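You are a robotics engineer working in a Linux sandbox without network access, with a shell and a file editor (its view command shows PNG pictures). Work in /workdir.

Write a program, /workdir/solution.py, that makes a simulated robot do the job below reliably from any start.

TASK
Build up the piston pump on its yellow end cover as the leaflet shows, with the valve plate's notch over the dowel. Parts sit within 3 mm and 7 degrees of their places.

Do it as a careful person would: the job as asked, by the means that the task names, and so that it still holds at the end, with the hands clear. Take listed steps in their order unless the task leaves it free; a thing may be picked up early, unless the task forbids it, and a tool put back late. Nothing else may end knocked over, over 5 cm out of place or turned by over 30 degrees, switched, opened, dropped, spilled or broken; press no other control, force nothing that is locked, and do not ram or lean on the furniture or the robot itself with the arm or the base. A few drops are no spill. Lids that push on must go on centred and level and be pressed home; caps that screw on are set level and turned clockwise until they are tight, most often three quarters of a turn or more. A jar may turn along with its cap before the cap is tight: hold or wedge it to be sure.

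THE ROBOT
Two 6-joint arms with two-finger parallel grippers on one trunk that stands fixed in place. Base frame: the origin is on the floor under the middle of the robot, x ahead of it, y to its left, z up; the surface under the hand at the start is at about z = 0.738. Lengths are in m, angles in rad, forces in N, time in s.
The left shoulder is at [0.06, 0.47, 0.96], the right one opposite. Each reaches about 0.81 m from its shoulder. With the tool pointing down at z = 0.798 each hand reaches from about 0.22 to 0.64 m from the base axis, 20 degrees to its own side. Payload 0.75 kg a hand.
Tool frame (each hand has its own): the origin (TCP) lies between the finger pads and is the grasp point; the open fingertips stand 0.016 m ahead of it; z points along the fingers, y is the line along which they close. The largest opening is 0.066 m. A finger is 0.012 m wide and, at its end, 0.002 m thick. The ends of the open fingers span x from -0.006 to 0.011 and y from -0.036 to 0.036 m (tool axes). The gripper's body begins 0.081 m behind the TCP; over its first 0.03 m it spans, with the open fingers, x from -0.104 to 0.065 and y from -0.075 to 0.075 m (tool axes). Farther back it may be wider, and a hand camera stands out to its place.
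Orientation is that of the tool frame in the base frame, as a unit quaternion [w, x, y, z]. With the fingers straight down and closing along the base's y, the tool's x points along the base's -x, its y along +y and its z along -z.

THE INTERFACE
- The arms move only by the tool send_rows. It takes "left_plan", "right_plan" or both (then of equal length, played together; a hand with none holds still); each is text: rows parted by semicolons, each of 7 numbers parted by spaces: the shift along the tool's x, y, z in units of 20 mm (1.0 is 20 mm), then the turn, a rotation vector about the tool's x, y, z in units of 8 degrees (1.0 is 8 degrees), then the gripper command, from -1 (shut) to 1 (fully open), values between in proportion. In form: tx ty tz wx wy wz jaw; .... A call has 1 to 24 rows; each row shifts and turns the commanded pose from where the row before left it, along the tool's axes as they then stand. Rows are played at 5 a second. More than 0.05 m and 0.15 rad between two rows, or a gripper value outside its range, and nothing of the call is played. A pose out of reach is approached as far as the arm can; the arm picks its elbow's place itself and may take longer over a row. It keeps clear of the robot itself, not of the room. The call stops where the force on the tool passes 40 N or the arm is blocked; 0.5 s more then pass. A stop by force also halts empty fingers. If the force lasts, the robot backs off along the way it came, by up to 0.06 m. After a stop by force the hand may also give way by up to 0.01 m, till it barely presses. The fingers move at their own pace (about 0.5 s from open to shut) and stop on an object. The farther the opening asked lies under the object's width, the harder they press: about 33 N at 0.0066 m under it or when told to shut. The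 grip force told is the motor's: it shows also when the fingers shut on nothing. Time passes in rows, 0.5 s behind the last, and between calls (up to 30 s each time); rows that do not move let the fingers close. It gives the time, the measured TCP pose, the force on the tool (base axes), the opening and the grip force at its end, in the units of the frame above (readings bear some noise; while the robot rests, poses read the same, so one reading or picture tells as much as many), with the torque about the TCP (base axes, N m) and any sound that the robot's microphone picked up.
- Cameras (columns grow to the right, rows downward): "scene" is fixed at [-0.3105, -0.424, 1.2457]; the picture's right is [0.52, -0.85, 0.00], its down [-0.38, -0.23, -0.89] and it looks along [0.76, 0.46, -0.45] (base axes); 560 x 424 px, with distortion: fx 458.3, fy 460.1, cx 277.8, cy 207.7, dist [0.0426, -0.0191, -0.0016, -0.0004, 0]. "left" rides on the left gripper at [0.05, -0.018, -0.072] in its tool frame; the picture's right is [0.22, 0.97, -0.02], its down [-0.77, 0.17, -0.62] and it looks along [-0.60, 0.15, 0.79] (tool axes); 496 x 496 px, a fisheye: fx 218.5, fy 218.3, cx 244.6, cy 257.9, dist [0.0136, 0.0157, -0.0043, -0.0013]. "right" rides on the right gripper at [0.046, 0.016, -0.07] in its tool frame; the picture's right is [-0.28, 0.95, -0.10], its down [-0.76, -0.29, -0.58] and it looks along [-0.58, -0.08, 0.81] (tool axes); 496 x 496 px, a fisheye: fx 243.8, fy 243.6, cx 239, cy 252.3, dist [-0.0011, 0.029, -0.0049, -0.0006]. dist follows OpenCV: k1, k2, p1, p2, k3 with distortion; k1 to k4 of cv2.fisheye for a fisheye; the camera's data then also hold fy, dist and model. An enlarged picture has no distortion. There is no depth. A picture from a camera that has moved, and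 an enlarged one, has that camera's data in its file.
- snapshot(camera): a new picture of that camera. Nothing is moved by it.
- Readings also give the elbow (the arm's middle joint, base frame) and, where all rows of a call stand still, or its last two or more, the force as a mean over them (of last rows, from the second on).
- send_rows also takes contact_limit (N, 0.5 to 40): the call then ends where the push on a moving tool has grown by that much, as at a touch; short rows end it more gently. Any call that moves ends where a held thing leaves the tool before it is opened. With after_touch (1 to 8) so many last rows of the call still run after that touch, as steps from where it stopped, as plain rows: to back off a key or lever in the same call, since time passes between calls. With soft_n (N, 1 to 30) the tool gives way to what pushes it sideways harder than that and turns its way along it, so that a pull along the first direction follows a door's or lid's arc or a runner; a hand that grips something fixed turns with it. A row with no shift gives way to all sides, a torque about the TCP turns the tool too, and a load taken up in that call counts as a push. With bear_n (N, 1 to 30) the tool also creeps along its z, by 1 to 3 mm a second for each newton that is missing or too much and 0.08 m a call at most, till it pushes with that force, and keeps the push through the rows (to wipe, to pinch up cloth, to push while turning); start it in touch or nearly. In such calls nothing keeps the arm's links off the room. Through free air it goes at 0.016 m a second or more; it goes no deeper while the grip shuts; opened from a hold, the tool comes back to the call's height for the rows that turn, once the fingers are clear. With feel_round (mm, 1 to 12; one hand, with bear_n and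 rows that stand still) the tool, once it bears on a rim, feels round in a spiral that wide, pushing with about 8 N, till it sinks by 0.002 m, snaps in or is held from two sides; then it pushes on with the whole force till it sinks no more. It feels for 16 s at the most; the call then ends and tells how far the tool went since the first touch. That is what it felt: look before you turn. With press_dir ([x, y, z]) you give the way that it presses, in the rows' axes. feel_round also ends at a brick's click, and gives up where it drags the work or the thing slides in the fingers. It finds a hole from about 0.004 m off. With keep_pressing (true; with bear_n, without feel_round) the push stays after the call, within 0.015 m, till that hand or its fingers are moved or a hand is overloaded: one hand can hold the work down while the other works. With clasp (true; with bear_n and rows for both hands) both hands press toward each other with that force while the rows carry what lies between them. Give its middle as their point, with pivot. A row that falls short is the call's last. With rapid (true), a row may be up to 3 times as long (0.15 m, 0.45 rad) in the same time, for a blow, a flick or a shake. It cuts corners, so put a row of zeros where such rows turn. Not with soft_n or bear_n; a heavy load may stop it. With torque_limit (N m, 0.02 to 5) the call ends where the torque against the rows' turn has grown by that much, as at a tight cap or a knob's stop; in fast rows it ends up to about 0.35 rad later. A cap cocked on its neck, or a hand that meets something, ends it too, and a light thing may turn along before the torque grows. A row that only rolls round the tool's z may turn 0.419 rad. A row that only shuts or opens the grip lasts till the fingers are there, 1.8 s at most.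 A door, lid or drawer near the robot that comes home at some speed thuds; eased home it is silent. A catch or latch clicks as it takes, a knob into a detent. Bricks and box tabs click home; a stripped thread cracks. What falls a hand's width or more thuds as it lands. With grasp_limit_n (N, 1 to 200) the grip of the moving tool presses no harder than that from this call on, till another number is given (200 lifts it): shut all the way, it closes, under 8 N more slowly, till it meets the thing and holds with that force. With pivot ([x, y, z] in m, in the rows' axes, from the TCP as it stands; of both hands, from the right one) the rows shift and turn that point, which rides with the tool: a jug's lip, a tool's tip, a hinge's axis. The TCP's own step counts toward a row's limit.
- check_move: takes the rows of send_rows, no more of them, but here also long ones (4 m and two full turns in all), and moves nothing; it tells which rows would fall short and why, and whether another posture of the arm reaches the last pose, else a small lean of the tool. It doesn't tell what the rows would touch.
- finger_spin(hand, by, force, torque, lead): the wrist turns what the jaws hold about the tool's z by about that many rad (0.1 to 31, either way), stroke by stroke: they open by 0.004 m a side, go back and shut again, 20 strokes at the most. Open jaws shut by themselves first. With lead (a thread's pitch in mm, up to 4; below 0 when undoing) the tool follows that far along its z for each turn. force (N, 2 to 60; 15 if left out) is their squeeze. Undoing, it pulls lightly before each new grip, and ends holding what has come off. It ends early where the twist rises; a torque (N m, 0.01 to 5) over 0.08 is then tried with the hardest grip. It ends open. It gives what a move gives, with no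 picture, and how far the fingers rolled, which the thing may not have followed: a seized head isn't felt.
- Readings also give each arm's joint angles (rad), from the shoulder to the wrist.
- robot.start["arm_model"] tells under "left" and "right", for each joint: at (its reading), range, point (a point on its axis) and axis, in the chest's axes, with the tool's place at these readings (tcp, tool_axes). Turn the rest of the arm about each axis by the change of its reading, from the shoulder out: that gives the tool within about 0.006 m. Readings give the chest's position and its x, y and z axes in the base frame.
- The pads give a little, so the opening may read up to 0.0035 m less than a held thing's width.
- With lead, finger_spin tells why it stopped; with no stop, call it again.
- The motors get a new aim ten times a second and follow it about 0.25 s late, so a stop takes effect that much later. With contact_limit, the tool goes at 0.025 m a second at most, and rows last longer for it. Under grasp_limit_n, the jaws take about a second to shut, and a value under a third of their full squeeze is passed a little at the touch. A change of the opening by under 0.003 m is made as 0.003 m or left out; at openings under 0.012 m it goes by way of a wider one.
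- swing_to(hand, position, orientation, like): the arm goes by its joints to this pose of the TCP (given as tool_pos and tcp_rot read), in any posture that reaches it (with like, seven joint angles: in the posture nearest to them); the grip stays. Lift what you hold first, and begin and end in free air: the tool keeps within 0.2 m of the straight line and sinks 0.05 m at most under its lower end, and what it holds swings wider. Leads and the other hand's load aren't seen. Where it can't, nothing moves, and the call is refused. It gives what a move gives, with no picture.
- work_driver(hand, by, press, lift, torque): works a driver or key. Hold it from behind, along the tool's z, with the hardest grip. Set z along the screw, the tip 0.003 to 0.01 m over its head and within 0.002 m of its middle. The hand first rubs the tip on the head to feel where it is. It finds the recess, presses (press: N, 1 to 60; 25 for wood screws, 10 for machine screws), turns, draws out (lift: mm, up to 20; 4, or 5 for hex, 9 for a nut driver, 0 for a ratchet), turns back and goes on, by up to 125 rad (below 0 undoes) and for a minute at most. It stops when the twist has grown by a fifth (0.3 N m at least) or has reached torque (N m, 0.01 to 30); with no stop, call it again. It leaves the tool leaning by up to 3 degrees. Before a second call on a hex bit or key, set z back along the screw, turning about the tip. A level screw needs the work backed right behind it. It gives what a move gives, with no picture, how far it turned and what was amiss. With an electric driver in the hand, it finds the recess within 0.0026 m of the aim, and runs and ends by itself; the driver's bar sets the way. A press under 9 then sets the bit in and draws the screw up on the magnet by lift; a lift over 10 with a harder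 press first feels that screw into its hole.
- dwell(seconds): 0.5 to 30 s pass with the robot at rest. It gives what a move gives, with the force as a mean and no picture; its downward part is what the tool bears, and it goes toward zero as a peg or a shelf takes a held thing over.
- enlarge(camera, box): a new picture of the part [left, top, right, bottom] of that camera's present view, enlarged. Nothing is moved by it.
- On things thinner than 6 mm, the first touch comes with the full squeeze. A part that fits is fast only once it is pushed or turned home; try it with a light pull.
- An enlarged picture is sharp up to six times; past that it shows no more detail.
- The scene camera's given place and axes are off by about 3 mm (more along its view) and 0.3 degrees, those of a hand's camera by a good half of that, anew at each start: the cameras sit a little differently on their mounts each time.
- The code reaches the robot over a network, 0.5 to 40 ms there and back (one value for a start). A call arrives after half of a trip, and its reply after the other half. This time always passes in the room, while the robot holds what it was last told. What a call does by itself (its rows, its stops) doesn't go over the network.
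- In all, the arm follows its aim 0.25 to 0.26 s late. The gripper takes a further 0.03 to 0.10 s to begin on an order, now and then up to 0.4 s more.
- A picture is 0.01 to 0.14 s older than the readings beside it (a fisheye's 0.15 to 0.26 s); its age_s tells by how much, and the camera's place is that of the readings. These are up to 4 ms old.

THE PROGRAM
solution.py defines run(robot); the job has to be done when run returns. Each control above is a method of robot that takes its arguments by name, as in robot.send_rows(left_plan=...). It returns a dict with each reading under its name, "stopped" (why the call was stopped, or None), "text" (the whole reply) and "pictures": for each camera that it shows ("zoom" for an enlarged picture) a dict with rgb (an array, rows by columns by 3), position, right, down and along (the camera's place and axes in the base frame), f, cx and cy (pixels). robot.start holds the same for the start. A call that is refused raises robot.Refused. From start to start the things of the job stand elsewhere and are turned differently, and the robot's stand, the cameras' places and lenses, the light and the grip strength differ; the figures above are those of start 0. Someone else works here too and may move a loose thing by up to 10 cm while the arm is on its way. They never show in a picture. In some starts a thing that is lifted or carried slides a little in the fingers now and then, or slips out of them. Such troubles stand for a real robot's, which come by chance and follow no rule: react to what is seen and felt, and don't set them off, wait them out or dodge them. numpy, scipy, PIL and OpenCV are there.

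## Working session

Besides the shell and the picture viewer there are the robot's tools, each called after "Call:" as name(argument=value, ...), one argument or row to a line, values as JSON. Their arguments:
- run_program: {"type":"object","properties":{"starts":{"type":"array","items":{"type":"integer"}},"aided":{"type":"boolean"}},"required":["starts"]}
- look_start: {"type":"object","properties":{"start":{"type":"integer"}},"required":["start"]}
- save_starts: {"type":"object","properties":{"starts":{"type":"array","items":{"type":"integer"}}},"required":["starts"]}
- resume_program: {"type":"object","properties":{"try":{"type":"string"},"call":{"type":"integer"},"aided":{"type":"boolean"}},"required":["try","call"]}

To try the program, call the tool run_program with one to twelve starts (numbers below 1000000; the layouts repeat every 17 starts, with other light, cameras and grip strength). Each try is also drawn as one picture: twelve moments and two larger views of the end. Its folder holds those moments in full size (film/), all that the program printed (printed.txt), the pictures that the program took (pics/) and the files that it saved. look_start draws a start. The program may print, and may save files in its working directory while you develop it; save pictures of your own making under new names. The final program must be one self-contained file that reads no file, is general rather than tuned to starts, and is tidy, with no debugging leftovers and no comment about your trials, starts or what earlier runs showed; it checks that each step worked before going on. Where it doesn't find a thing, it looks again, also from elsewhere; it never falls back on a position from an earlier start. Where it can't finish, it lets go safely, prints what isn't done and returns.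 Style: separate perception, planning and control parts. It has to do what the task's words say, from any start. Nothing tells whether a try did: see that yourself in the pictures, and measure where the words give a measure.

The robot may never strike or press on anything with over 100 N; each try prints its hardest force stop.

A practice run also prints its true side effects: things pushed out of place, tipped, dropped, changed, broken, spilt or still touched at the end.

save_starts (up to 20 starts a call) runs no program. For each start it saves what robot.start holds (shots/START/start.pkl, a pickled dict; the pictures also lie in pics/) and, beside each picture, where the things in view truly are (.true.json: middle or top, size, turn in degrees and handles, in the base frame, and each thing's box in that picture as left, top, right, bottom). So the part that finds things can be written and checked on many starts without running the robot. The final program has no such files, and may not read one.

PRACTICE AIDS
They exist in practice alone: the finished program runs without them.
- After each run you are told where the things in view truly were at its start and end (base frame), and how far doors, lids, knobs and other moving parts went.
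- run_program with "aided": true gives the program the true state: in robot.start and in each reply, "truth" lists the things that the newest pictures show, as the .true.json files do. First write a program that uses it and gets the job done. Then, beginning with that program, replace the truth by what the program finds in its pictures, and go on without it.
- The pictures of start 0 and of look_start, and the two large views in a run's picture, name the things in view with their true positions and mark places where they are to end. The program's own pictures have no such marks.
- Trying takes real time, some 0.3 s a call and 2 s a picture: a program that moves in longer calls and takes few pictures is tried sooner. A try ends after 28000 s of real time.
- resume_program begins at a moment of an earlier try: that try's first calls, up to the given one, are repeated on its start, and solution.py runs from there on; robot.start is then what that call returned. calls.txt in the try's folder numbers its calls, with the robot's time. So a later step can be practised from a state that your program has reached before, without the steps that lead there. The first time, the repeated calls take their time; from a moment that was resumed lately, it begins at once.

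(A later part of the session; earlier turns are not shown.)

```bash
cd /workdir; cat src/70_job.py src/90_run.py
```

```text
# ------------------------------------------------------------------------------------------------
# The job
# ------------------------------------------------------------------------------------------------

class Scout:
    """Carries the hands' cameras over the bench to find things."""

    ROUNDS = [[(0.37, 0.12), (0.36, 0.35), (0.58, 0.37), (0.57, 0.14)],
              [(0.28, 0.23), (0.47, 0.25), (0.47, 0.48), (0.68, 0.27), (0.6, 0.03), (0.3, 0.03), (0.28, 0.45)]]

    def __init__(self, bench, mover):
        self.bench, self.mover, self.calibration = bench, mover, bench.calibration

    def sight_cover(self, arm, guess, reach):
        """A view and a good fit of the cover, as seen by a hand that may be some degrees off."""
        view = self.bench.view(arm, COVER, guess, reach)
        fit = view and locate(view, COVER, inverse(self.calibration.camera(view.stance)) @ guess, reach,
                              all_yaws(COVER, 4 * DEG), (-0.014, 0.0, 0.014), 4 * DEG)
        return (view, fit) if fit and fit.quality > GOOD_FIT else (None, None)

    def find_cover(self):
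        for place in ((0.43, 0.02), (0.43, -0.04), (0.38, 0.2), (0.38, -0.2), (0.52, 0.12), (0.52, -0.12)):
            arm = self.mover.nearest_arm(place)
            self.mover.look_from(arm, place, 0.33, lean=22 * DEG)
            plane = upright([*arm.camera[:2, 3], self.calibration.table + COVER.height])
            for _, pose in candidates(arm.snapshot(), COVER, inverse(arm.camera) @ plane, 0.25, 4):
                _, fit = self.sight_cover(arm, arm.camera @ pose, 0.015)
                if fit:
                    cover = Thing(COVER, self.bench.pose_of(fit), fitted=True)
                    self.bench.record(cover, fit, COVER.height, stays=0.06)
                    return cover
        raise Failed("the end cover is nowhere to be seen")

    def calibrate(self, cover):
        """Looks at the cover from several sides with each hand, and finds its dowel."""
        dowel = []
        for arm in self.mover.arms.values():
            seen = 0
            for height, spin, lean in ((0.3, 0.3, 35), (0.25, 1.3, 15), (0.23, 2.6, 5),
                                       (0.23, 0.9, 40), (0.2, 0.3, 30)):
                self.mover.look_from(arm, cover.top, height if seen else 0.3, spin, lean * DEG)
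                reach = 0.025 if seen else 0.06
                view, fit = self.sight_cover(arm, cover.pose, reach)
                if fit:
                    self.bench.record(cover, fit, stays=reach)
                    dowel.append(dowel_scores(view, fit.pose))
                    seen += 1
            if seen < 3:
                raise Failed("the end cover cannot be made out")
        cover.pose = cover.pose @ upright((0, 0, 0), np.nanmedian(dowel, axis=0).argmax() * TURN / 4)

    def missing(self):
        return [kind for kind in MOST_DISTINCT_FIRST if self.bench.lacks(kind)]

    def survey(self):
        """Finds the cover, the fixtures and all parts."""
        cover = self.find_cover()
        self.bench.things.append(cover)
        self.calibrate(cover)
        for arm in self.tour(self.ROUNDS[0], ("right", "left"), 0.31, 20 * DEG):
            self.bench.survey(arm)
        self.bench.fixtures = self.bench.chart.fixtures(self.calibration.table, cover.solid)
        self.comb()

    def tour(self, places, hands, height, lean):
        """Stops with each hand over the places on its own side."""
        for hand, (x, y) in itertools.product(hands, places):
            self.mover.look_from(self.mover.arms[hand], (x, -y * SIDE[hand]), height, lean=lean)
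            yield self.mover.arms[hand]

    def comb(self):
        """Looks all over the bench until no part is missing."""
        for places in self.ROUNDS:
            for arm in self.tour(places, ("left", "right"), 0.3, 10 * DEG):
                self.bench.scan(arm, self.missing())
                if not self.missing():
                    return


class Steady:
    """The left hand, holding the retainer down on its guide while the right one fits the pistons.

    The pistons are a friction fit in the retainer and would tip it. The same hand turns the
    retainer from bore to bore, so that each piston goes in on the side where there is room.
    """

    STROKE = 27 * DEG
    FORCE = 8.0

    def __init__(self, pump, mover):
        self.pump, self.bench, self.mover = pump, pump.bench, mover
        self.arm = mover.arms["left"]
        self.heading = self.lean = self.grip = None

    def _pose(self, back):
        heading, top = self.heading + back, self.pump.part(RETAINER).top
        return grip_pose(top + 4 * MM * direction(heading), 11 * MM, heading, self.lean)

    def _look(self):
        if not self.bench.observe_rotor(self.arm):
            raise Failed("the retainer plate cannot be made out on the pump")

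    def _turn_wanted(self):
        """How far clockwise the retainer has to go before the next piston, in strokes that are worth while."""
        retainer = self.pump.part(RETAINER)
        last_place = CHAINS["right"].bearing(retainer.top) + 228 * DEG
        if not self.bench.all(PISTON, fitted=True):
            pitch, yaw = TURN / 7, yaw_of(retainer.pose)
            retainer.pose = upright(retainer.top, yaw + (last_place - TURN / 4 - yaw) // pitch * pitch)
            offset = wrap(yaw - yaw_of(self.pump.part(BARREL).pose), pitch)
            return offset if abs(offset) > 2.5 * DEG else 0.0
        x, y, _ = self.pump.seat(PISTON)[:3, 3] - retainer.top
        return self.STROKE if wrap(np.arctan2(y, x) - last_place) > 0 else 0.0

    def _come(self):
        top = self.pump.part(RETAINER).top
        station = Station(top, 11 * MM, FULL_OPENING, 0.03, near(self.bench.solids(), top))
        grip = self.mover.planner.steadying_grip(self.arm.hand, station, self.STROKE)
        if grip is None:
            raise Failed("there is no room to hold the retainer plate")
        self.heading, self.lean = grip
        self.mover.travel(self.arm, shifted(self._pose(0), station.rise * UP))
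        self.arm.set_opening(FULL_OPENING)
        self.mover.parked.add(self.arm.hand)
        self.arm.settle()
        self._look()
        self._go(0)

    def _go(self, back):
        goal = self._pose(back)
        point = apply(inverse(goal), self.pump.part(RETAINER).top)
        self.arm.follow(straight(self.arm.tool, goal), 0.8)
        for _ in range(3):
            if norm(self.arm.miss(goal, point)) > 2.5 * MM:
                self.arm.step(goal, point)

    def _close(self):
        self.arm.set_opening(2 * RETAINER.radius - 8 * MM, rows=4)
        self.grip = self.arm.tool

    def _turn(self, angle):
        self._go(max(angle, 0))
        self._close()
        retainer = self.pump.part(RETAINER).pose
        turned = [retainer @ upright((0, 0, 0), -share * angle) for share in (0, 0.15, 0.4, 0.65, 0.88, 1)]
        poses = [pose @ inverse(retainer) @ self.grip for pose in turned]
        self.arm.bear(poses, 2.0)
        self.grip = poses[-1]
        self.bench.set_rotor(turned[-1])
        self.relax()
        self._look()

    def stand_by(self):
        """Turns the next bore into its working place, and waits with open fingers round the retainer."""
        if self.heading is None:
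            self._come()
        for _ in range(6):
            if not (angle := self._turn_wanted()):
                self.bench.standing_hand = hand_solids(self.arm.tool)
                return
            self._turn(angle)
        raise Failed("the retainer plate does not turn")

    def hold(self):
        if self.grip is None:
            self._close()
            self.arm.bear([self.grip] * 2, self.FORCE)

    def relax(self):
        if self.grip is not None:
            grip, self.grip = self.grip, None
            self.arm.bear([grip], 0.0)
            self.arm.set_opening(FULL_OPENING)

    def leave(self):
        """Lets go and lifts the hand clear of the pump."""
        if self.heading is not None:
            self.heading, self.bench.standing_hand = None, []
            self.mover.parked.discard(self.arm.hand)
            self.relax()
            self.arm.lift(0.04, FINGER_END * UP)


class Job:
    """Fits the parts one after the other."""

    def __init__(self, robot):
        mounts = {hand: inverse(read_tool(robot.start, hand)) @ camera_pose(robot.start["pictures"][hand])
                  for hand in SIDE}
        self.calibration = Calibration(mounts)
        self.bench = Bench(self.calibration)
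        self.pump = Pump(self.bench)
        self.planner = Planner(self.calibration)
        self.mover = Mover(robot, self.bench, self.planner)
        self.scout = Scout(self.bench, self.mover)
        self.steady = Steady(self.pump, self.mover)

    # Picking

    def pick_station(self, thing):
        kind = thing.kind
        rise = 0.034 if kind in (PISTON, SHAFT) else 0.02
        return Station(thing.top, kind.grip_depth, min(2 * kind.radius + 13 * MM, FULL_OPENING),
                       max(rise, kind.grip_depth + 0.012), near(self.bench.solids(thing), thing.top))

    def pick(self, thing, plan):
        arm, station = self.mover.arms[plan.hand], self.pick_station(thing)
        safe = max(station.rise, self.calibration.table + 0.072 + station.depth - station.top[2])
        for height in sorted({safe, station.depth + 0.012}, reverse=True):
            self.mover.travel(arm, grip_pose(thing.top + height * UP, station.depth, plan.pick_heading, plan.lean))
            arm.set_opening(station.opening)
            arm.settle()
            if not self.bench.observe(arm, thing, 10 * MM):
                raise Lost(thing, thing.top)
        goal = grip_pose(thing.top, station.depth, plan.pick_heading, plan.lean)
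        point = apply(inverse(goal), thing.top)
        arm.approach(shifted(goal, (station.depth + 2 * MM) * UP), point, 1.6 * MM)
        if arm.lower(goal, point, 7 * MM) > 3 * MM:
            raise Failed(f"the fingers do not get round the {thing.kind.name}")
        hold = inverse(arm.tool) @ thing.pose
        arm.set_opening(2 * thing.kind.radius - 3 * MM, rows=5)
        arm.set_opening(0.0)
        hold[1, 3] = 0
        arm.held, arm.hold = thing, hold
        self.check_grip(arm)
        if thing.kind.berth == ON_PEDESTAL and thing.kind.hole <= WIDEST_SPIGOT and not self.tip_loose(arm):
            arm.held = None
            arm.set_opening(station.opening)
            arm.lift(station.rise, point)
            raise Failed(f"the {thing.kind.name} sits tight on its spigot")
        arm.lift(station.rise, apply(hold, -thing.kind.height * UP), station.rise)
        self.check_grip(arm)

    def tip_loose(self, arm):
        """Tips a gripped plate toward the board's middle, so that the board stays down; tells if it gave.

        A plate that sits tight on its spigot would take the board along if it were simply lifted.
        """
        start, axis = arm.tool, upright(arm.held.top, heading_of(arm.tool))
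        way = -np.sign(apply(inverse(axis), self.bench.fixtures[0].pose[:3, 3])[1])
        for first, last, rows in ((0, 7, 20), (7, 8, 24), (8, 9, 24), (9, 10, 24)):
            arm.bear([axis @ make_pose(rot_x(way * angle * DEG)) @ inverse(axis) @ start
                      for angle in np.linspace(first, last, rows)], 4.0)
            if self.bench.observe_held(arm) and tilt_of(arm.tool @ arm.hold) > 5 * DEG:
                return True
        return False

    @staticmethod
    def check_grip(arm):
        if not arm.grips:
            raise Failed(f"the {arm.held.kind.name} is not in the fingers")

    # Fitting

    @staticmethod
    def tool_for(arm, seat, heading, keying):
        """The tool pose that puts the held part on the seat, with a heading near the given one."""
        turn = wrap(heading - heading_of(seat @ inverse(arm.hold)))
        if keying:
            turn -= wrap(turn, TURN / keying)
        return seat @ upright((0, 0, 0), turn) @ inverse(arm.hold)

    def check_hold(self, arm):
        arm.settle()
        self.check_grip(arm)
        if not self.bench.observe_held(arm):
            raise Failed(f"the {arm.held.kind.name} cannot be made out in the fingers")

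    def look_at_guides(self, arm, kind):
        for guide in self.pump.guides(kind):
            self.bench.observe(arm, guide)
        if kind is PISTON:
            self.bench.observe_rotor(arm)

    def insert(self, arm, heading):
        """Lines the held part up and lowers it onto its guide; tells whether it went on."""
        kind, pump = arm.held.kind, self.pump
        entry, hover = pump.entry(kind), pump.hover(kind)

        def seated():
            return self.tool_for(arm, pump.seat(kind), heading, kind.symmetry)

        aside = (pump.part(COVER).top - pump.seat(kind)[:3, 3]) * [1, 1, 0] - (0.035 + kind.radius) * direction(heading)
        self.mover.travel(arm, shifted(seated(), (hover + 4 * MM) * UP + aside), 0.7)
        self.check_hold(arm)
        self.look_at_guides(arm, kind)
        arm.follow(straight(arm.tool, shifted(seated(), hover * UP)), 0.4)
        self.check_hold(arm)
        goal, foot = seated(), apply(arm.hold, -kind.height * UP)
        arm.approach(shifted(goal, (entry + 2 * MM) * UP), foot, pump.leeway(kind))
        if kind is PISTON:
            self.steady.hold()
            left, self.sliding_force = arm.press(shifted(goal, pump.release(kind) * UP), arm.hold[:3, 3], 16.0)
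            went_in = left < 18 * MM
        else:
            went_in = arm.lower(shifted(goal, (entry - 5.5 * MM) * UP), foot, 4 * MM) < 3.5 * MM
            if went_in:
                arm.lower(goal, foot, 0.013)
        if not went_in:
            above = arm.miss(goal, foot)[2]
            arm.lift(hover - above, foot, entry + 8 * MM - above)
        return went_in

    def let_go(self, arm, opening, rise):
        thing, arm.held = arm.held, None
        thing.pose, thing.mark = arm.tool @ arm.hold, None
        arm.set_opening(opening, rows=3)
        arm.lift(rise, arm.hold[:3, 3])

    def press_piston(self, arm, plan, piston):
        """Pushes a piston home with the tips of the closed fingers."""
        height = piston.top[2] - self.pump.seat(PISTON)[2, 3]
        spot = piston.top - height * UP - 2 * MM * direction(plan.place_heading)
        goal = grip_pose(spot, 1.5 * MM, plan.place_heading, plan.lean)
        point = apply(inverse(goal), spot)
        self.mover.travel(arm, shifted(goal, (height + 0.014) * UP), 0.6)
        arm.set_opening(0.0)
        self.steady.hold()
        arm.approach(shifted(goal, (height + 5 * MM) * UP), point, 2 * MM)
        self.sliding_force = min(self.sliding_force + 6, 24)
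        arm.press(goal, point, self.sliding_force)
        self.steady.relax()

    def inspect(self, arm, kind, plan):
        """Looks where a part that was let go over its seat has come to rest; None if not on the pump."""
        seat = self.pump.seat(kind)[:3, 3]
        spin = wrap(plan.place_heading - arm.chain.bearing(seat)) * -SIDE[arm.hand]
        self.mover.look_from(arm, seat - 0.05 * direction(plan.place_heading), 0.25, spin, 38 * DEG)
        self.look_at_guides(arm, kind)
        return self.bench.find_over(arm, kind, self.pump.seat(kind), self.pump.entry(kind))

    def fit(self, kind):
        if kind is PISTON:
            self.steady.stand_by()
        else:
            self.steady.leave()
        station = self.pump.station(kind)
        options = []
        for thing in self.bench.all(kind, False):
            turn = yaw_of(self.pump.seat(kind)) - yaw_of(thing.pose)
            plan = next(self.planner.plans(self.pick_station(thing), station, ["right"] if kind is PISTON else SIDE,
                                           turn, kind.symmetry), None)
            if plan:
                options.append((plan, thing))
        if not options:
            raise Failed(f"no way to fit the {kind.name}")
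        plan, thing = min(options, key=lambda option: option[0].cost)
        arm = self.mover.arms[plan.hand]
        self.pick(thing, plan)
        if not any(self.insert(arm, plan.place_heading) for _ in range(3)):
            raise Failed(f"the {kind.name} does not go in")
        self.let_go(arm, station.opening, station.depth + 0.012)
        for _ in range(3):
            if kind is PISTON:
                self.press_piston(arm, plan, thing)
            pose = self.inspect(arm, kind, plan)
            seat = self.pump.seat(kind)
            if pose is None:
                print('UNVERIFIED', kind.name)
                pose = seat
            thing.pose = pose
            if kind is not PISTON or pose[2, 3] - seat[2, 3] < 1.8 * MM:
                break
        thing.pose = upright([*pose[:2, 3], seat[2, 3]], yaw_of(pose))
        thing.mark = Landmark(np.append(thing.top, yaw_of(pose)), COVER.height + kind.seated)
        thing.fitted = True

    def search(self, kind, place):
        arm = self.mover.nearest_arm(place)
        for back in (0.03, 0.13, -0.08):
            self.mover.look_from(arm, place - back * direction(arm.chain.bearing(place)), 0.27, lean=10 * DEG)
            self.bench.scan(arm, [kind])
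            if not self.bench.lacks(kind):
                return
        self.scout.comb()

    def assemble(self):
        troubles = 0
        while (kind := self.pump.next_kind()):
            try:
                self.fit(kind)
            except Failed as trouble:
                print(repr(trouble)[:150])
                troubles += 1
                for arm in self.mover.arms.values():
                    if arm.held:
                        arm.settle()
                        if not arm.grips:
                            trouble = Lost(arm.held, arm.tool[:3, 3])
                            arm.held = None
                if 'tight' in str(trouble) and troubles < 12:
                    continue
                if not isinstance(trouble, Lost) or troubles > 8:
                    raise
                self.bench.things.remove(trouble.thing)
                self.search(kind, trouble.place)


def run(robot):
    job = Job(robot)
    job.scout.survey()
    job.assemble()
    for arm in job.mover.arms.values():
        job.mover.park(arm)
```

```bash
cd /workdir; cat src/35_calibration.py src/38_chart.py src/40_bench.py
```

```text
# ------------------------------------------------------------------------------------------------
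# Perception: where the hands truly are
# ------------------------------------------------------------------------------------------------

@dataclass(eq=False)
class Landmark:
    """An upright part for as long as it stands in one place."""

    state: np.ndarray   # x, y, z, yaw
    level: float = None   # height of its top over the table, where that is known

    @property
    def pose(self):
        return upright(self.state[:3], self.state[3])


class Calibration:
    """Adjusts the arms' errors, the table's height and the landmarks to all sightings at once."""

    OFFSET, YIELD, MOUNT, BASE = (slice(6 * i, 6 * i + 6) for i in range(4))
    ARM_SPREAD = np.concatenate([np.array([1.2, 0.7, 0.7, 2.5, 2.5, 2.5]) * DEG,
                                 np.array([0.01, 0.1, 0.15, 0.6, 0.6, 0.6]) * DEG,
                                 [0.9 * MM] * 3, [0.2 * DEG] * 3, [3 * MM] * 3, [0.3 * DEG] * 3])
    CAMERA_NOISE = np.array([0.5 * MM] * 3 + [0.14 * DEG] * 3)
    USUAL_TABLE = 0.738
    ARMS = {"left": slice(0, 24), "right": slice(24, 48)}
    TABLE = 48

    def __init__(self, mounts):
        self.nominal_mounts = mounts
        self.errors = {hand: np.zeros(24) for hand in SIDE}
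        self.table = self.USUAL_TABLE
        self.landmarks = []
        self.sightings = []

    def base(self, hand):
        shoulder = upright(CHAINS[hand].shoulder)
        return shoulder @ to_pose(self.errors[hand][self.BASE]) @ inverse(shoulder)

    def mount(self, hand):
        return self.nominal_mounts[hand] @ to_pose(self.errors[hand][self.MOUNT])

    def _joint_errors(self, hand, joints, load):
        errors = self.errors[hand]
        return errors[self.OFFSET] + errors[self.YIELD] * CHAINS[hand].weight_torques(joints, load)

    def tool(self, stance):
        """The tool's true pose."""
        joints = stance.joints + self._joint_errors(stance.hand, stance.joints, stance.load)
        return self.base(stance.hand) @ CHAINS[stance.hand].forward(joints)

    def camera(self, stance):
        return self.tool(stance) @ self.mount(stance.hand)

    def joints(self, hand, tool, load=0.0):
        """The joint readings at which the tool truly has that pose."""
        joints = CHAINS[hand].solve(inverse(self.base(hand)) @ tool)
        return joints - self._joint_errors(hand, joints, load)

    def add(self, fit, landmark):
        if landmark not in self.landmarks:
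            self.landmarks.append(landmark)
        noise = fit.weights @ adjoint(inverse(fit.pose)) * self.CAMERA_NOISE
        soften = np.linalg.inv(np.linalg.cholesky(np.eye(6) + noise @ noise.T))
        self.sightings.append((fit, soften, landmark))
        for _ in range(8):
            if self._improve() < 1e-3:
                break

    def _camera_jacobian(self, stance, camera):
        chain = CHAINS[stance.hand]
        screws = chain.screws(stance.joints + self.errors[stance.hand][self.OFFSET])
        return np.hstack([screws, screws * chain.weight_torques(stance.joints, stance.load),
                          adjoint(camera), adjoint(upright(chain.shoulder))])

    def _improve(self):
        """One robust Gauss-Newton step; returns its size."""
        places = {mark: self.TABLE + 1 + 4 * i + np.arange(4) for i, mark in enumerate(self.landmarks)}
        spread = np.concatenate([self.ARM_SPREAD, self.ARM_SPREAD, [0.012],
                                 *[[0.05, 0.05, 0.02, 0.1]] * len(places)])
        normal = np.diag(spread**-2.0)
        gradient = normal @ np.concatenate([self.errors["left"], self.errors["right"],
                                            [self.table - self.USUAL_TABLE], np.zeros(4 * len(places))])

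        def include(columns, jacobian, residual):
            weight = 1 / (1 + residual @ residual / 12)
            normal[np.ix_(columns, columns)] += weight * jacobian.T @ jacobian
            gradient[columns] += weight * jacobian.T @ residual

        for mark, columns in places.items():
            if mark.level is not None:
                gap = mark.state[2:3] - self.table - mark.level
                include([self.TABLE, columns[2]], np.array([[-1, 1]]) / (0.4 * MM), gap / (0.4 * MM))
        cameras = {}
        for fit, soften, mark in self.sightings:
            key = fit.stance.joints.tobytes()
            if key not in cameras:
                camera = self.camera(fit.stance)
                cameras[key] = inverse(camera), self._camera_jacobian(fit.stance, camera)
            to_camera, camera_jacobian = cameras[key]
            pose = mark.pose
            own = np.zeros((6, 4))
            own[:3, :3], own[5, 3] = pose[:3, :3].T, 1
            jacobian = np.hstack([-adjoint(inverse(pose)) @ camera_jacobian, own])
            include(np.r_[self.ARMS[fit.stance.hand], places[mark]], soften @ fit.weights @ jacobian,
                    soften @ fit.residual(to_camera @ pose))
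        step = -np.linalg.solve(normal, gradient)
        for hand, columns in self.ARMS.items():
            self.errors[hand] += step[columns]
        self.table += step[self.TABLE]
        for mark, columns in places.items():
            mark.state += step[columns]
        return abs(step[:self.TABLE]).max()


# ------------------------------------------------------------------------------------------------
# Perception: the bare table and the fixtures on it
# ------------------------------------------------------------------------------------------------

class Chart:
    """A map of where the table's own colour has been seen."""

    STEP, HALF, MIDDLE = 4 * MM, 0.68, np.array([0.55, 0.0])

    def __init__(self):
        count = int(round(self.HALF / self.STEP))
        self.places = (np.dstack(np.indices((2 * count + 1,) * 2)[::-1]) - count) * self.STEP + self.MIDDLE
        self.unlikeness = np.full(self.places.shape[:2], np.nan)

    def add(self, view, camera, table):
        image, clear = view.flatten(inverse(camera) @ upright([*self.MIDDLE, table]), self.HALF, self.STEP)
        red, green, blue = np.log(image + 10).transpose(2, 0, 1)
        colours = np.dstack([red - green, blue - green, 0.1 * (red + green + blue)])
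        distance = norm(self.places - camera[:2, 3], axis=2)
        below = colours[(clear > 0) & (distance < 0.25)]
        table_colour = np.median(below[below[:, 0] <= np.percentile(below[:, 0], 40)], axis=0)
        seen = (clear > 0) & (distance < 1.9 * (camera[2, 3] - table))
        self.unlikeness = np.fmin(self.unlikeness, np.where(seen, norm(colours - table_colour, axis=2), np.nan))

    @property
    def cover(self):
        """1 where something hides the table or it ends, -1 where it is bare, 0 where it was not seen."""
        return np.nan_to_num(np.clip((self.unlikeness - 0.13) / 0.06, -1, 1)).astype(np.float32)

    def rectangle(self, size, taken):
        """The footprint of that size which stands out best, apart from the solids already taken."""
        cover = self.cover
        for solid in taken:
            points = np.insert(self.places.reshape(-1, 2), 2, solid.pose[2, 3], axis=1)
            cover[solid.distances(points).reshape(cover.shape) < 0.012] = -0.5
        half, border = np.array(size[:2]) / 2, 0.024
        reach = int((norm(half) + border) / self.STEP)
        cells = (np.dstack(np.indices((2 * reach + 1,) * 2)[::-1]) - reach) * self.STEP
        cover = np.pad(cover, reach)
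        options = []
        for yaw in np.arange(-90, 90, 2.5) * DEG:
            outside = (abs(cells @ rot_z(yaw)[:2, :2]) - half).max(axis=2)
            template = (-np.sign(outside) * (abs(outside) < border)).astype(np.float32)
            _, score, _, (column, row) = cv2.minMaxLoc(cv2.matchTemplate(cover, template, cv2.TM_CCORR))
            options.append((score, upright([*self.places[row, column], 0], yaw)))
        return max(options, key=lambda option: option[0])[1]

    def fixtures(self, table, cover):
        """The parts board, the rack and the leaflet, which leans away from the end cover."""
        solids = []
        for size in (BOARD_SIZE, RACK_SIZE):
            pose = shifted(self.rectangle(size, [cover, *solids]), (table + size[2]) * UP)
            solids.append(Solid(pose, size[2], half=(size[0] / 2, size[1] / 2)))
        stand = shifted(self.rectangle(LEAFLET_STAND, [cover, *solids]), table * UP)
        if apply(inverse(stand), cover.pose[:3, 3])[0] > 0:
            stand = stand @ upright((0, 0, 0), np.pi)
        sheet = (stand @ make_pose(rot_y(-LEAFLET_SLOPE), (-LEAFLET_STAND[0] / 2, 0, 0))
                 @ upright((LEAFLET_HEIGHT / 2, 0, 0)))
        return [*solids, Solid(sheet, 0.12, 4 * MM, (LEAFLET_HEIGHT / 2, LEAFLET_STAND[1] / 2))]

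    def open_places(self, room):
        """Places on a coarse grid with at least that much bare table all round."""
        distance = cv2.distanceTransform((self.cover < 0).astype(np.uint8), cv2.DIST_L2, 5) * self.STEP
        return self.places[::5, ::5][distance[::5, ::5] > room]


# ------------------------------------------------------------------------------------------------
# Perception: what stands on the bench
# ------------------------------------------------------------------------------------------------

GOOD_FIT, SURE_FIT = 0.5, 0.6
LIKELY_MATCH = 0.42


@dataclass(eq=False)
class Thing:
    kind: Kind
    pose: np.ndarray
    mark: Landmark = None
    fitted: bool = False

    @property
    def top(self):
        return self.pose[:3, 3]

    @property
    def solid(self):
        if self.kind is COVER:
            return Solid(self.pose, COVER.height, half=(0.064, 0.056))
        return Solid(self.pose, self.kind.height, self.kind.radius)


class Bench:
    """The robot's knowledge of the parts, kept up to date by looking at them."""

    def __init__(self, calibration):
        self.calibration = calibration
        self.chart = Chart()
        self.things = []
        self.fixtures = []
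        self.standing_hand = []

    def all(self, kind, fitted=None):
        return [t for t in self.things if t.kind is kind and fitted in (None, t.fitted)]

    def lacks(self, kind):
        return len(self.all(kind)) < ORDER.count(kind)

    def solids(self, without=None):
        table = Solid(upright(self.calibration.table * UP), 0.2, 2.0)
        return [table, *self.fixtures, *self.standing_hand, *(t.solid for t in self.things if t is not without)]

    def view(self, arm, kind, pose, reach):
        """An enlarged view of a part near a pose, with the held part and taller neighbours masked."""
        view = arm.zoom(pose, kind.radius + reach, kind.relief)
        if view:
            to_camera = inverse(self.calibration.camera(view.stance))
            for thing in self.things:
                top = arm.tool @ arm.hold if thing is arm.held else thing.pose
                above = top[2, 3] - pose[2, 3]
                if above > 3 * MM and thing.kind is not COVER and level_distance(top, pose) < 0.15:
                    view.hide_cylinder(to_camera @ top, thing.kind.radius, min(thing.kind.height, above))
        return view

    def measure(self, arm, kind, pose, reach, yaws=None, lifts=(0.0,), tilt=0.5 * DEG):
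        """A good fit of a part near that pose, or None."""
        view = self.view(arm, kind, pose, reach)
        if view is None:
            return None
        guess = inverse(self.calibration.camera(view.stance)) @ pose
        fit = locate(view, kind, guess, reach, all_yaws(kind, 4 * DEG) if yaws is None else yaws, lifts, tilt)
        return fit if fit and fit.quality > GOOD_FIT else None

    def pose_of(self, fit, guess=None, spread=None):
        """A fit's pose in the base frame, blended with a guess if one is given."""
        camera = self.calibration.camera(fit.stance)
        return camera @ (fit.pose if guess is None else fit.blend(inverse(camera) @ guess, spread))

    def level_of(self, kind, pose):
        """The height over the table of a part's top, if it stands on the likeliest support at its place."""
        feet, table = [0.0], self.calibration.table
        for solid in (*self.fixtures[:2], *(cover.solid for cover in self.all(COVER))):
            top = solid.pose[2, 3] - table
            outside = (abs(apply(inverse(solid.pose), pose[:3, 3])[:2]) - solid.half).max()
            if outside < 0.01:
                feet = [top, max(top + kind.berth, 0)] if outside < -0.01 else [top, *feet]
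        return min(feet, key=lambda foot: abs(table + foot + kind.height - pose[2, 3])) + kind.height

    def record(self, thing, fit, level=None, stays=1.2 * MM):
        """Takes in a fit of an upright thing; farther off than `stays`, it has been moved."""
        level = level or thing.mark.level
        seen = self.pose_of(fit)
        spread = spread_of(0.05, 0.3 * MM, 0.15 * DEG, 0.2)
        guess = upright([*seen[:2, 3], self.calibration.table + level], yaw_of(seen))
        seen = self.pose_of(fit, guess, spread) if stays < 0.01 else seen
        if (thing.mark is None or level_distance(seen, thing.mark.pose) > stays
                or abs(wrap(yaw_of(seen) - thing.mark.state[3])) * thing.kind.radius > stays):
            thing.mark = Landmark(np.append(seen[:3, 3], yaw_of(seen)), level)
        self.calibration.add(fit, thing.mark)
        thing.pose = self.pose_of(fit, thing.mark.pose, spread)

    def observe(self, arm, thing, reach=8 * MM):
        """Looks at an upright thing again; tells whether it is there."""
        fit = self.measure(arm, thing.kind, thing.pose, reach)
        if fit:
            self.record(thing, fit, stays=(1.2 if thing.fitted else 4) * MM)
        return fit is not None

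    def observe_rotor(self, arm):
        """Looks at the fitted retainer together with the pistons in it; tells whether it is there."""
        retainer, count = self.all(RETAINER)[0], len(self.all(PISTON, fitted=True))
        guess = shifted(retainer.pose, (PISTON.seated - RETAINER.seated) * UP)
        fit = self.measure(arm, ROTORS[count], guess, 6 * MM, np.arange(-24, 25, 3) * DEG)
        if fit:
            seen = self.pose_of(fit, guess, spread_of(0.05, 0.3 * MM, 0.15 * DEG, 0.5))
            self.set_rotor(upright([*seen[:2, 3], retainer.top[2]], yaw_of(seen)))
        return fit is not None

    def set_rotor(self, pose):
        """Gives the fitted retainer a new pose; the pistons in it go along."""
        retainer = self.all(RETAINER)[0]
        motion = pose @ inverse(retainer.pose)
        for thing in (retainer, *self.all(PISTON, fitted=True)):
            thing.pose, thing.mark = motion @ thing.pose, None

    def find_over(self, arm, kind, seat, highest):
        """The pose of a part on its seat or up to that far straight over it, or None."""
        for height in np.arange(0, highest + 4 * MM, 7 * MM):
            guess = shifted(seat, height * UP)
            fit = self.measure(arm, kind, guess, 4 * MM, lifts=(0, 3.5 * MM))
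            if fit:
                return self.pose_of(fit, upright(guess[:3, 3], yaw_of(self.pose_of(fit))),
                                    spread_of(0.8 * MM, 0.02, 0.5 * DEG, 0.5))
        return None

    def observe_held(self, arm):
        """Measures how the held part sits in the fingers; tells whether it was seen."""
        kind, mount = arm.held.kind, self.calibration.mount(arm.hand)
        view = arm.zoom(arm.tool @ arm.hold, kind.radius + 7 * MM, kind.relief)
        yaws = np.arange(-20, 21, 4) * DEG if kind.symmetry else [0.0]
        fit = locate(view, kind, inverse(mount) @ arm.hold, 7 * MM, yaws, (0, -4 * MM),
                     (0.3 if kind.height > 4 * kind.radius else 4) * DEG)
        if fit is None or fit.quality < GOOD_FIT:
            return False
        arm.hold = mount @ fit.pose
        return True

    def survey(self, arm):
        """A plain picture, which also goes into the chart."""
        view = arm.snapshot()
        self.chart.add(view, self.calibration.camera(view.stance), self.calibration.table)
        return view

    def scan(self, arm, kinds):
        """Adds the upright parts of those kinds that stand under the hand's camera and are not yet known."""
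        view = self.survey(arm)
        camera, table = self.calibration.camera(view.stance), self.calibration.table
        for kind in kinds:
            for thing in self.things:
                view.hide_cylinder(inverse(camera) @ thing.pose, thing.kind.radius + MM, thing.kind.height)
            planes = [inverse(camera) @ upright([*camera[:2, 3], table + foot + kind.height])
                      for foot in (3 * MM, 22 * MM)]
            found = [c for plane in planes for c in candidates(view, kind, plane, 0.7 * (camera[2, 3] - table), 20)]
            tried, misses = [], 0
            for score, pose in sorted(found, key=lambda candidate: -candidate[0]):
                if score < LIKELY_MATCH or misses == 3 or not self.lacks(kind):
                    break
                place, ray = camera @ pose, pose[:3, 3] / norm(pose[:3, 3])
                sight = np.linspace(place[:3, 3] + 0.015 * UP, camera[:3, 3], 30)
                if (all(norm(np.cross(pose[:3, 3], other)) > kind.radius for other in tried)
                        and view.shows(apply(pose, cylinder_points(kind.radius, 0, 1))).mean() > 0.8
                        and all(solid.distances(sight).min() > 0 for solid in self.solids())):
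                    tried.append(ray)
                    misses += not self.identify(arm, kind, place)

    def identify(self, arm, kind, place):
        """Looks closely whether a part of that kind stands near a pose, and adds it if so."""
        fit = self.measure(arm, kind, place, 5 * MM, lifts=np.array([-12, -4, 4, 10]) * MM)
        if fit and fit.quality > SURE_FIT:
            seen = self.pose_of(fit)
            level = self.level_of(kind, seen)
            doubt = (0.008 + 0.3 * MM / kind.radius) * norm(fit.pose[:3, 3])
            if abs(seen[2, 3] - self.calibration.table - level) < doubt:
                self.things.append(Thing(kind, seen))
                self.record(self.things[-1], fit, level)
                return True
        return False
```

```bash
cd /workdir; cat src/50_planning.py src/55_pump.py src/65_mover.py
```

```text
# ------------------------------------------------------------------------------------------------
# Planning
# ------------------------------------------------------------------------------------------------

def box_points(x, y, z, spacing=15):
    """Points on the faces of a box whose limits are given in mm."""
    limits = np.array([x, y, z])
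    ticks = [np.linspace(low, high, int((high - low) / spacing) + 2) for low, high in limits]
    points = np.array(list(itertools.product(*ticks)))
    return points[((points == limits[:, 0]) | (points == limits[:, 1])).any(1)] * MM


GRIPPER_BOXES = [((-30, 30), (-75, 75), (-100, -70)), ((-113, -57), (-23, 23), (-125, -95)),
                 ((40, 68), (-35, 35), (-92, -68))]
GRIPPER_BODY = np.vstack([box_points(*box) for box in GRIPPER_BOXES])
ROBOT_BODY = [Solid(upright((0, 0, 0.838)), 0.3, half=(0.176, 0.7)),
              *(Solid(upright((*chain.shoulder[:2], top)), top - 0.8, radius)
                for chain in CHAINS.values() for top, radius in ((0.877, 0.141), (1.1, 0.11)))]


def hand_points(opening):
    """Points on the surface of the hand, in the tool frame."""
    backs = np.array([0, 2, 4, 7, 10, 14, 18, 24, 30, 38, 46, 56, 66, 76]) * MM
    sections = np.array([finger_section(back, opening, side) for back in backs for side in (-1, 1)])
    between = [share * sections + (1 - share) * sections[:, [1, 0, 3, 2]] for share in (1, 2 / 3)]
    return np.vstack([np.reshape(between, (-1, 3)), GRIPPER_BODY])


def hand_solids(tool):
    """A hand that stands wide open, as an obstacle for the other."""
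    wrist = ((-35, 35), (-40, 40), (-240, -100))
    fingers = [(x, sorted(side * np.array(y)), z) for side in (-1, 1)
               for x, y, z in (((-6, 13), (29, 36), (-5, 16)), ((-30, 24), (29, 56), (-70, -5)))]
    solids = []
    for box in np.array([*GRIPPER_BOXES, wrist, *fingers]) * MM:
        size = box[:, 1] - box[:, 0]
        solids.append(Solid(tool @ upright([*box[:2].mean(1), box[2, 1]]), size[2], half=tuple(size[:2] / 2)))
    return solids


def clearance(tool, points, solids):
    """The room left round points of the tool frame; less of it counts far from the fingertips."""
    placed = apply(tool, points)
    doubt = 0.03 * norm(points - FINGER_END * UP, axis=1)
    return min((solid.distances(placed) - doubt).min() for solid in solids)


def near(solids, position, distance=0.2):
    return [solid for solid in solids if solid.distances(position[None])[0] < distance]


def shortfall(margin, comfortable):
    """A cost that grows as a margin shrinks, and is endless once the margin is used up."""
    margin = np.asarray(margin) / comfortable
    return np.inf if margin.min() < 0 else float((np.maximum(1 - margin, 0)**2).sum())


def grip_pose(top, depth, heading, lean):
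    """The tool pose whose fingers end on an upright part's axis, that deep under its top."""
    rotation = tool_rotation(heading, lean)
    corners = finger_section(0.0, 0.0, 1)[:2] @ rotation.T
    share = np.clip(0.5 - 0.7 * lean, 0.1, 0.9)
    pad = (1 - share) * corners[0] + share * corners[1]
    return make_pose(rotation, top - [pad[0], pad[1], corners[:, 2].min() + depth])


@dataclass
class Station:
    """A place where the fingers close or open on a part, and what they need there."""

    top: np.ndarray       # the middle of the part's top
    depth: float
    opening: float
    rise: float           # the hand comes and goes straight over this height
    solids: list


@dataclass
class Plan:
    hand: str
    lean: float
    pick_heading: float
    place_heading: float
    cost: float


class Planner:
    """Chooses grips and paths."""

    LOWER = np.array([-2.6, -1.7, 0.5, -2.6, 0.25, -2.97])
    UPPER = np.array([2.6, 1.18, 2.95, 2.6, 2.12, 2.97])
    COMFORT = np.array([[0.2, 0.1, 0.8, 0.5, 0.25, 0.12], [0.2, 0.1, 0.3, 0.5, 0.25, 0.12]])
    SPINS = np.arange(5, 360, 10) * DEG
    LEANS = np.array([0, 10, 20, 27, 33, 39, 44, 49]) * DEG
    LONGEST_SPAN = 0.597
    OPEN_HAND = hand_points(FULL_OPENING)

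    def __init__(self, calibration):
        self.calibration = calibration

    def strain(self, hand, tool):
        """A cost for nearing the joints' limits or the robot's own body."""
        joints = self.calibration.joints(hand, tool)
        cost = shortfall([joints - self.LOWER, self.UPPER - joints], self.COMFORT)
        if np.isfinite(cost) and tool[0, 3] < 0.4:
            points = apply(CHAINS[hand].forward(joints), self.OPEN_HAND)
            cost += shortfall(min(part.distances(points).min() for part in ROBOT_BODY) - 8 * MM, 0.015)
        return cost

    def station_cost(self, hand, station, heading, lean):
        tool = grip_pose(station.top, station.depth, heading, lean)
        cost = self.strain(hand, shifted(tool, station.rise * UP))
        if np.isfinite(cost):
            cost += self.strain(hand, tool)
        if np.isfinite(cost):
            room = clearance(tool, hand_points(station.opening), station.solids)
            cost += 3 * shortfall(room + 1.5 * MM, 9 * MM)
        return cost

    def plans(self, pick, place, hands=tuple(SIDE), turn=0.0, symmetry=0, liked_lean=30 * DEG):
        """Ways to take a part from one station to another, best first.

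        With a symmetry, the part has to turn by that angle or by one that comes to the same.
        """
        found = []
        for hand, lean in itertools.product(hands, self.LEANS):
            chain = CHAINS[hand]
            ends = [(self.station_cost(hand, place, chain.bearing(place.top) + spin, lean), spin)
                    for spin in self.SPINS]
            starts = {}
            for end_cost, end_spin in ends:
                if not np.isfinite(end_cost):
                    continue
                heading = chain.bearing(place.top) + end_spin
                spins = self.SPINS if not symmetry else (
                    heading - turn - chain.bearing(pick.top) + np.arange(symmetry) * TURN / symmetry) % TURN
                for spin in spins:
                    start = chain.bearing(pick.top) + spin
                    if spin not in starts:
                        starts[spin] = self.station_cost(hand, pick, start, lean)
                    cost = (starts[spin] + end_cost + 0.15 * abs(spin - end_spin)
                            + 0.1 * abs(wrap(end_spin)) + 5 * (lean - liked_lean)**2)
                    if np.isfinite(cost):
                        found.append(Plan(hand, lean, start, heading, cost))
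        for plan in sorted(found, key=lambda plan: plan.cost)[:60]:
            start = grip_pose(pick.top + pick.rise * UP, pick.depth, plan.pick_heading, plan.lean)
            end = grip_pose(place.top + place.rise * UP, place.depth, plan.place_heading, plan.lean)
            if all(np.isfinite(self.strain(plan.hand, tool)) for tool in self.sweep(plan.hand, start, end)):
                yield plan

    def steadying_grip(self, hand, station, stroke):
        """The heading and lean of a low grip that can turn a part clockwise by a stroke, ending there."""
        bearing = CHAINS[hand].bearing(station.top)

        def cost(grip):
            heading, lean = grip
            return (sum(self.station_cost(hand, station, heading + back, lean) for back in (0, stroke / 2, stroke))
                    + 2 * (heading - bearing) - 3 * lean)

        best = min(itertools.product(bearing - np.arange(30, 56, 5) * DEG, np.arange(52, 70, 4) * DEG), key=cost)
        return best if np.isfinite(cost(best)) else None

    def viewpoint(self, hand, eye, solids, spin=0.35, lean=35 * DEG):
        """A tool pose that puts the camera at the eye, as near that spin and lean as may be."""
        offset = self.calibration.mount(hand)[:3, 3]
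        bearing, points = CHAINS[hand].bearing(eye), hand_points(FULL_OPENING)
        options = itertools.product(np.arange(0, 0.2, 0.02), [spin % TURN, *self.SPINS], [lean, *self.LEANS])
        for back, turn, slant in sorted(options, key=lambda o: 12 * o[0] + abs(o[1] - spin % TURN)
                                        + 2.5 * abs(o[2] - lean)):
            rotation = tool_rotation(bearing + turn, slant)
            tool = make_pose(rotation, eye - back * direction(bearing) - rotation @ offset)
            if self.strain(hand, tool) < 0.6 and clearance(tool, points, solids) > 0.02:
                return tool
        return None

    def within_reach(self, hand, tool):
        """The pose, drawn toward the shoulder as far as the arm's length calls for."""
        bearing, distance, height = CHAINS[hand].wrist(tool)
        excess = distance - np.sqrt(self.LONGEST_SPAN**2 - height**2)
        return shifted(tool, -max(excess, 0) * direction(bearing))

    @staticmethod
    def sweep(hand, start, end):
        """Poses that swing the wrist round the shoulder and keep what the hand holds upright."""
        chain = CHAINS[hand]
        ends, slants = [], []
        for tool in (start, end):
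            wrist = chain.wrist(tool)
            roll = chain.side * chain.solve(tool)[5]
            spin = np.pi - roll + wrap(heading_of(tool) - wrist[0] - np.pi + roll)
            ends.append(np.append(wrist, spin))
            slants.append(make_pose(rot_z(-heading_of(tool)) @ tool[:3, :3]))
        change, slant = ends[1] - ends[0], to_motion(inverse(slants[0]) @ slants[1])
        length = norm(change * [0.6, 1, 1, 0.25]) + 0.25 * norm(slant)
        poses = []
        for share in np.linspace(0, 1, int(length / 0.02) + 2):
            bearing, distance, height, spin = ends[0] + share * change
            rotation = rot_z(bearing + spin) @ (slants[0] @ to_pose(share * slant))[:3, :3]
            wrist = chain.shoulder + distance * direction(bearing) + height * UP
            poses.append(make_pose(rotation, wrist + chain.HAND * rotation[:, 2]))
        return poses

    def route(self, hand, start, end, points, solids):
        """Legs from start to end: up, across as low as is safe, and down."""
        best_room, legs = -np.inf, None
        if level_distance(start, end) > 0.06:
            solids = [*solids, *ROBOT_BODY, Solid(upright((self.calibration.table + 0.05) * UP), 0.2, 2.0)]
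        for cruise in min(start[2, 3], end[2, 3]) + np.arange(0, 0.3, 0.015):
            first, last = (self.within_reach(hand, shifted(tool, (cruise - tool[2, 3]) * UP))
                           if cruise > tool[2, 3] + 3 * MM else tool for tool in (start, end))
            across = self.sweep(hand, first, last)
            wanted = min(0.018, 0.005 + 0.002 * len(across))
            room = np.inf
            for tool in across:
                room = min(room, clearance(tool, points, solids))
                if room <= best_room:
                    break
            if room > best_room:
                best_room = room
                legs = [leg for leg in (straight(start, first), across, straight(last, end)) if leg]
            if room > wanted:
                break
        return legs


def straight(start, end):
    """Poses on the straight way between two poses; none if they are the same."""
    motion = to_motion(inverse(start) @ end)
    if norm(motion) < 1e-9:
        return []
    count = int(max(norm(motion[:3]) / 0.01, norm(motion[3:]) / 0.08)) + 2
    return [start @ to_pose(share * motion) for share in np.linspace(0, 1, count)]


class Pump:
    """Where the parts belong, given those that are fitted so far."""

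    def __init__(self, bench):
        self.bench = bench

    def part(self, kind):
        return self.bench.all(kind, fitted=True)[0]

    def next_kind(self):
        count = sum(thing.fitted for thing in self.bench.things if thing.kind is not COVER)
        return ORDER[count] if count < len(ORDER) else None

    def guides(self, kind):
        """The fitted parts that a part has to be lined up with."""
        kinds = {VALVE: [], SHAFT: [], RETAINER: [SHAFT, BARREL], PISTON: []}.get(kind, [SHAFT])
        return [self.part(other) for other in (COVER, *kinds)]

    def seat(self, kind):
        """The pose in which the next part of that kind belongs."""
        cover = self.part(COVER)
        position = cover.top if kind in (VALVE, SHAFT) else self.part(SHAFT).top
        if kind is PISTON:
            position = apply(self.part(RETAINER).pose, BORES[len(self.bench.all(PISTON, fitted=True))])
        yaw = yaw_of(self.part(BARREL).pose if kind is RETAINER else cover.pose)
        return upright([*position[:2], cover.top[2] + kind.seated], yaw)

    @staticmethod
    def leeway(kind):
        """How well a part has to be lined up before it is lowered."""
        return {VALVE: 1.0, PISTON: 1.6}.get(kind, 1.3) * MM

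    @staticmethod
    def entry(kind):
        """How far over its seat a part is when it first meets what guides it."""
        guide = {VALVE: 6 * MM, SHAFT: 3.5 * MM, PISTON: RETAINER.seated}.get(kind, SHAFT.seated)
        return guide + kind.height - kind.seated

    @staticmethod
    def hover(kind):
        """How far over its seat a part has to be to move freely over the pump."""
        tallest = VALVE.seated if kind in (VALVE, SHAFT) else SHAFT.seated
        return tallest + 0.014 + kind.height - kind.seated

    @staticmethod
    def release(kind):
        """How far over its seat a part is let go; the fingers have no room between the pistons' heads."""
        return 12 * MM if kind is PISTON else 0.0

    def station(self, kind):
        top = self.seat(kind)[:3, 3] + self.release(kind) * UP
        return Station(top, kind.grip_depth, min(2 * kind.radius + 8 * MM, FULL_OPENING),
                       self.hover(kind) - self.release(kind), near(self.bench.solids(), top))


class Mover:
    """Takes one arm at a time to places over the bench, while the other waits at its own side."""

    def __init__(self, robot, bench, planner):
        self.bench, self.planner = bench, planner
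        self.arms = {hand: Arm(robot, hand, bench.calibration) for hand in SIDE}
        self.parked = set()

    def _go(self, arm, goal, speed=1.0):
        points = hand_points(arm.opening)
        if arm.held:
            kind = arm.held.kind
            points = np.vstack([points, apply(arm.hold, cylinder_points(kind.radius, kind.height, 3))])
        for leg in self.planner.route(arm.hand, arm.tool, goal, points, self.bench.solids(arm.held)):
            arm.follow(leg, speed)

    def _viewpoint(self, arm, place, height, spin, lean):
        eye = np.array([*place[:2], self.bench.calibration.table + height])
        tool = self.planner.viewpoint(arm.hand, eye, self.bench.solids(), -spin * SIDE[arm.hand], lean)
        if tool is None:
            raise Failed("there is no place to look from")
        return tool

    def park(self, arm):
        if arm.hand not in self.parked:
            self._go(arm, self._viewpoint(arm, [0.40, -0.42 * SIDE[arm.hand]], 0.33, 0.35, 30 * DEG))
            self.parked.add(arm.hand)

    def travel(self, arm, goal, speed=1.0):
        self.park(self.arms[OTHER[arm.hand]])
        self.parked.discard(arm.hand)
        self._go(arm, goal, speed)

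    def look_from(self, arm, place, height, spin=0.35, lean=25 * DEG):
        """Brings the empty hand's camera over a place, that high over the table."""
        self.travel(arm, self._viewpoint(arm, place, height, spin, lean))
        arm.set_opening(FULL_OPENING)
        arm.settle()

    def nearest_arm(self, place):
        return self.arms["left" if place[1] > 0 else "right"]
```

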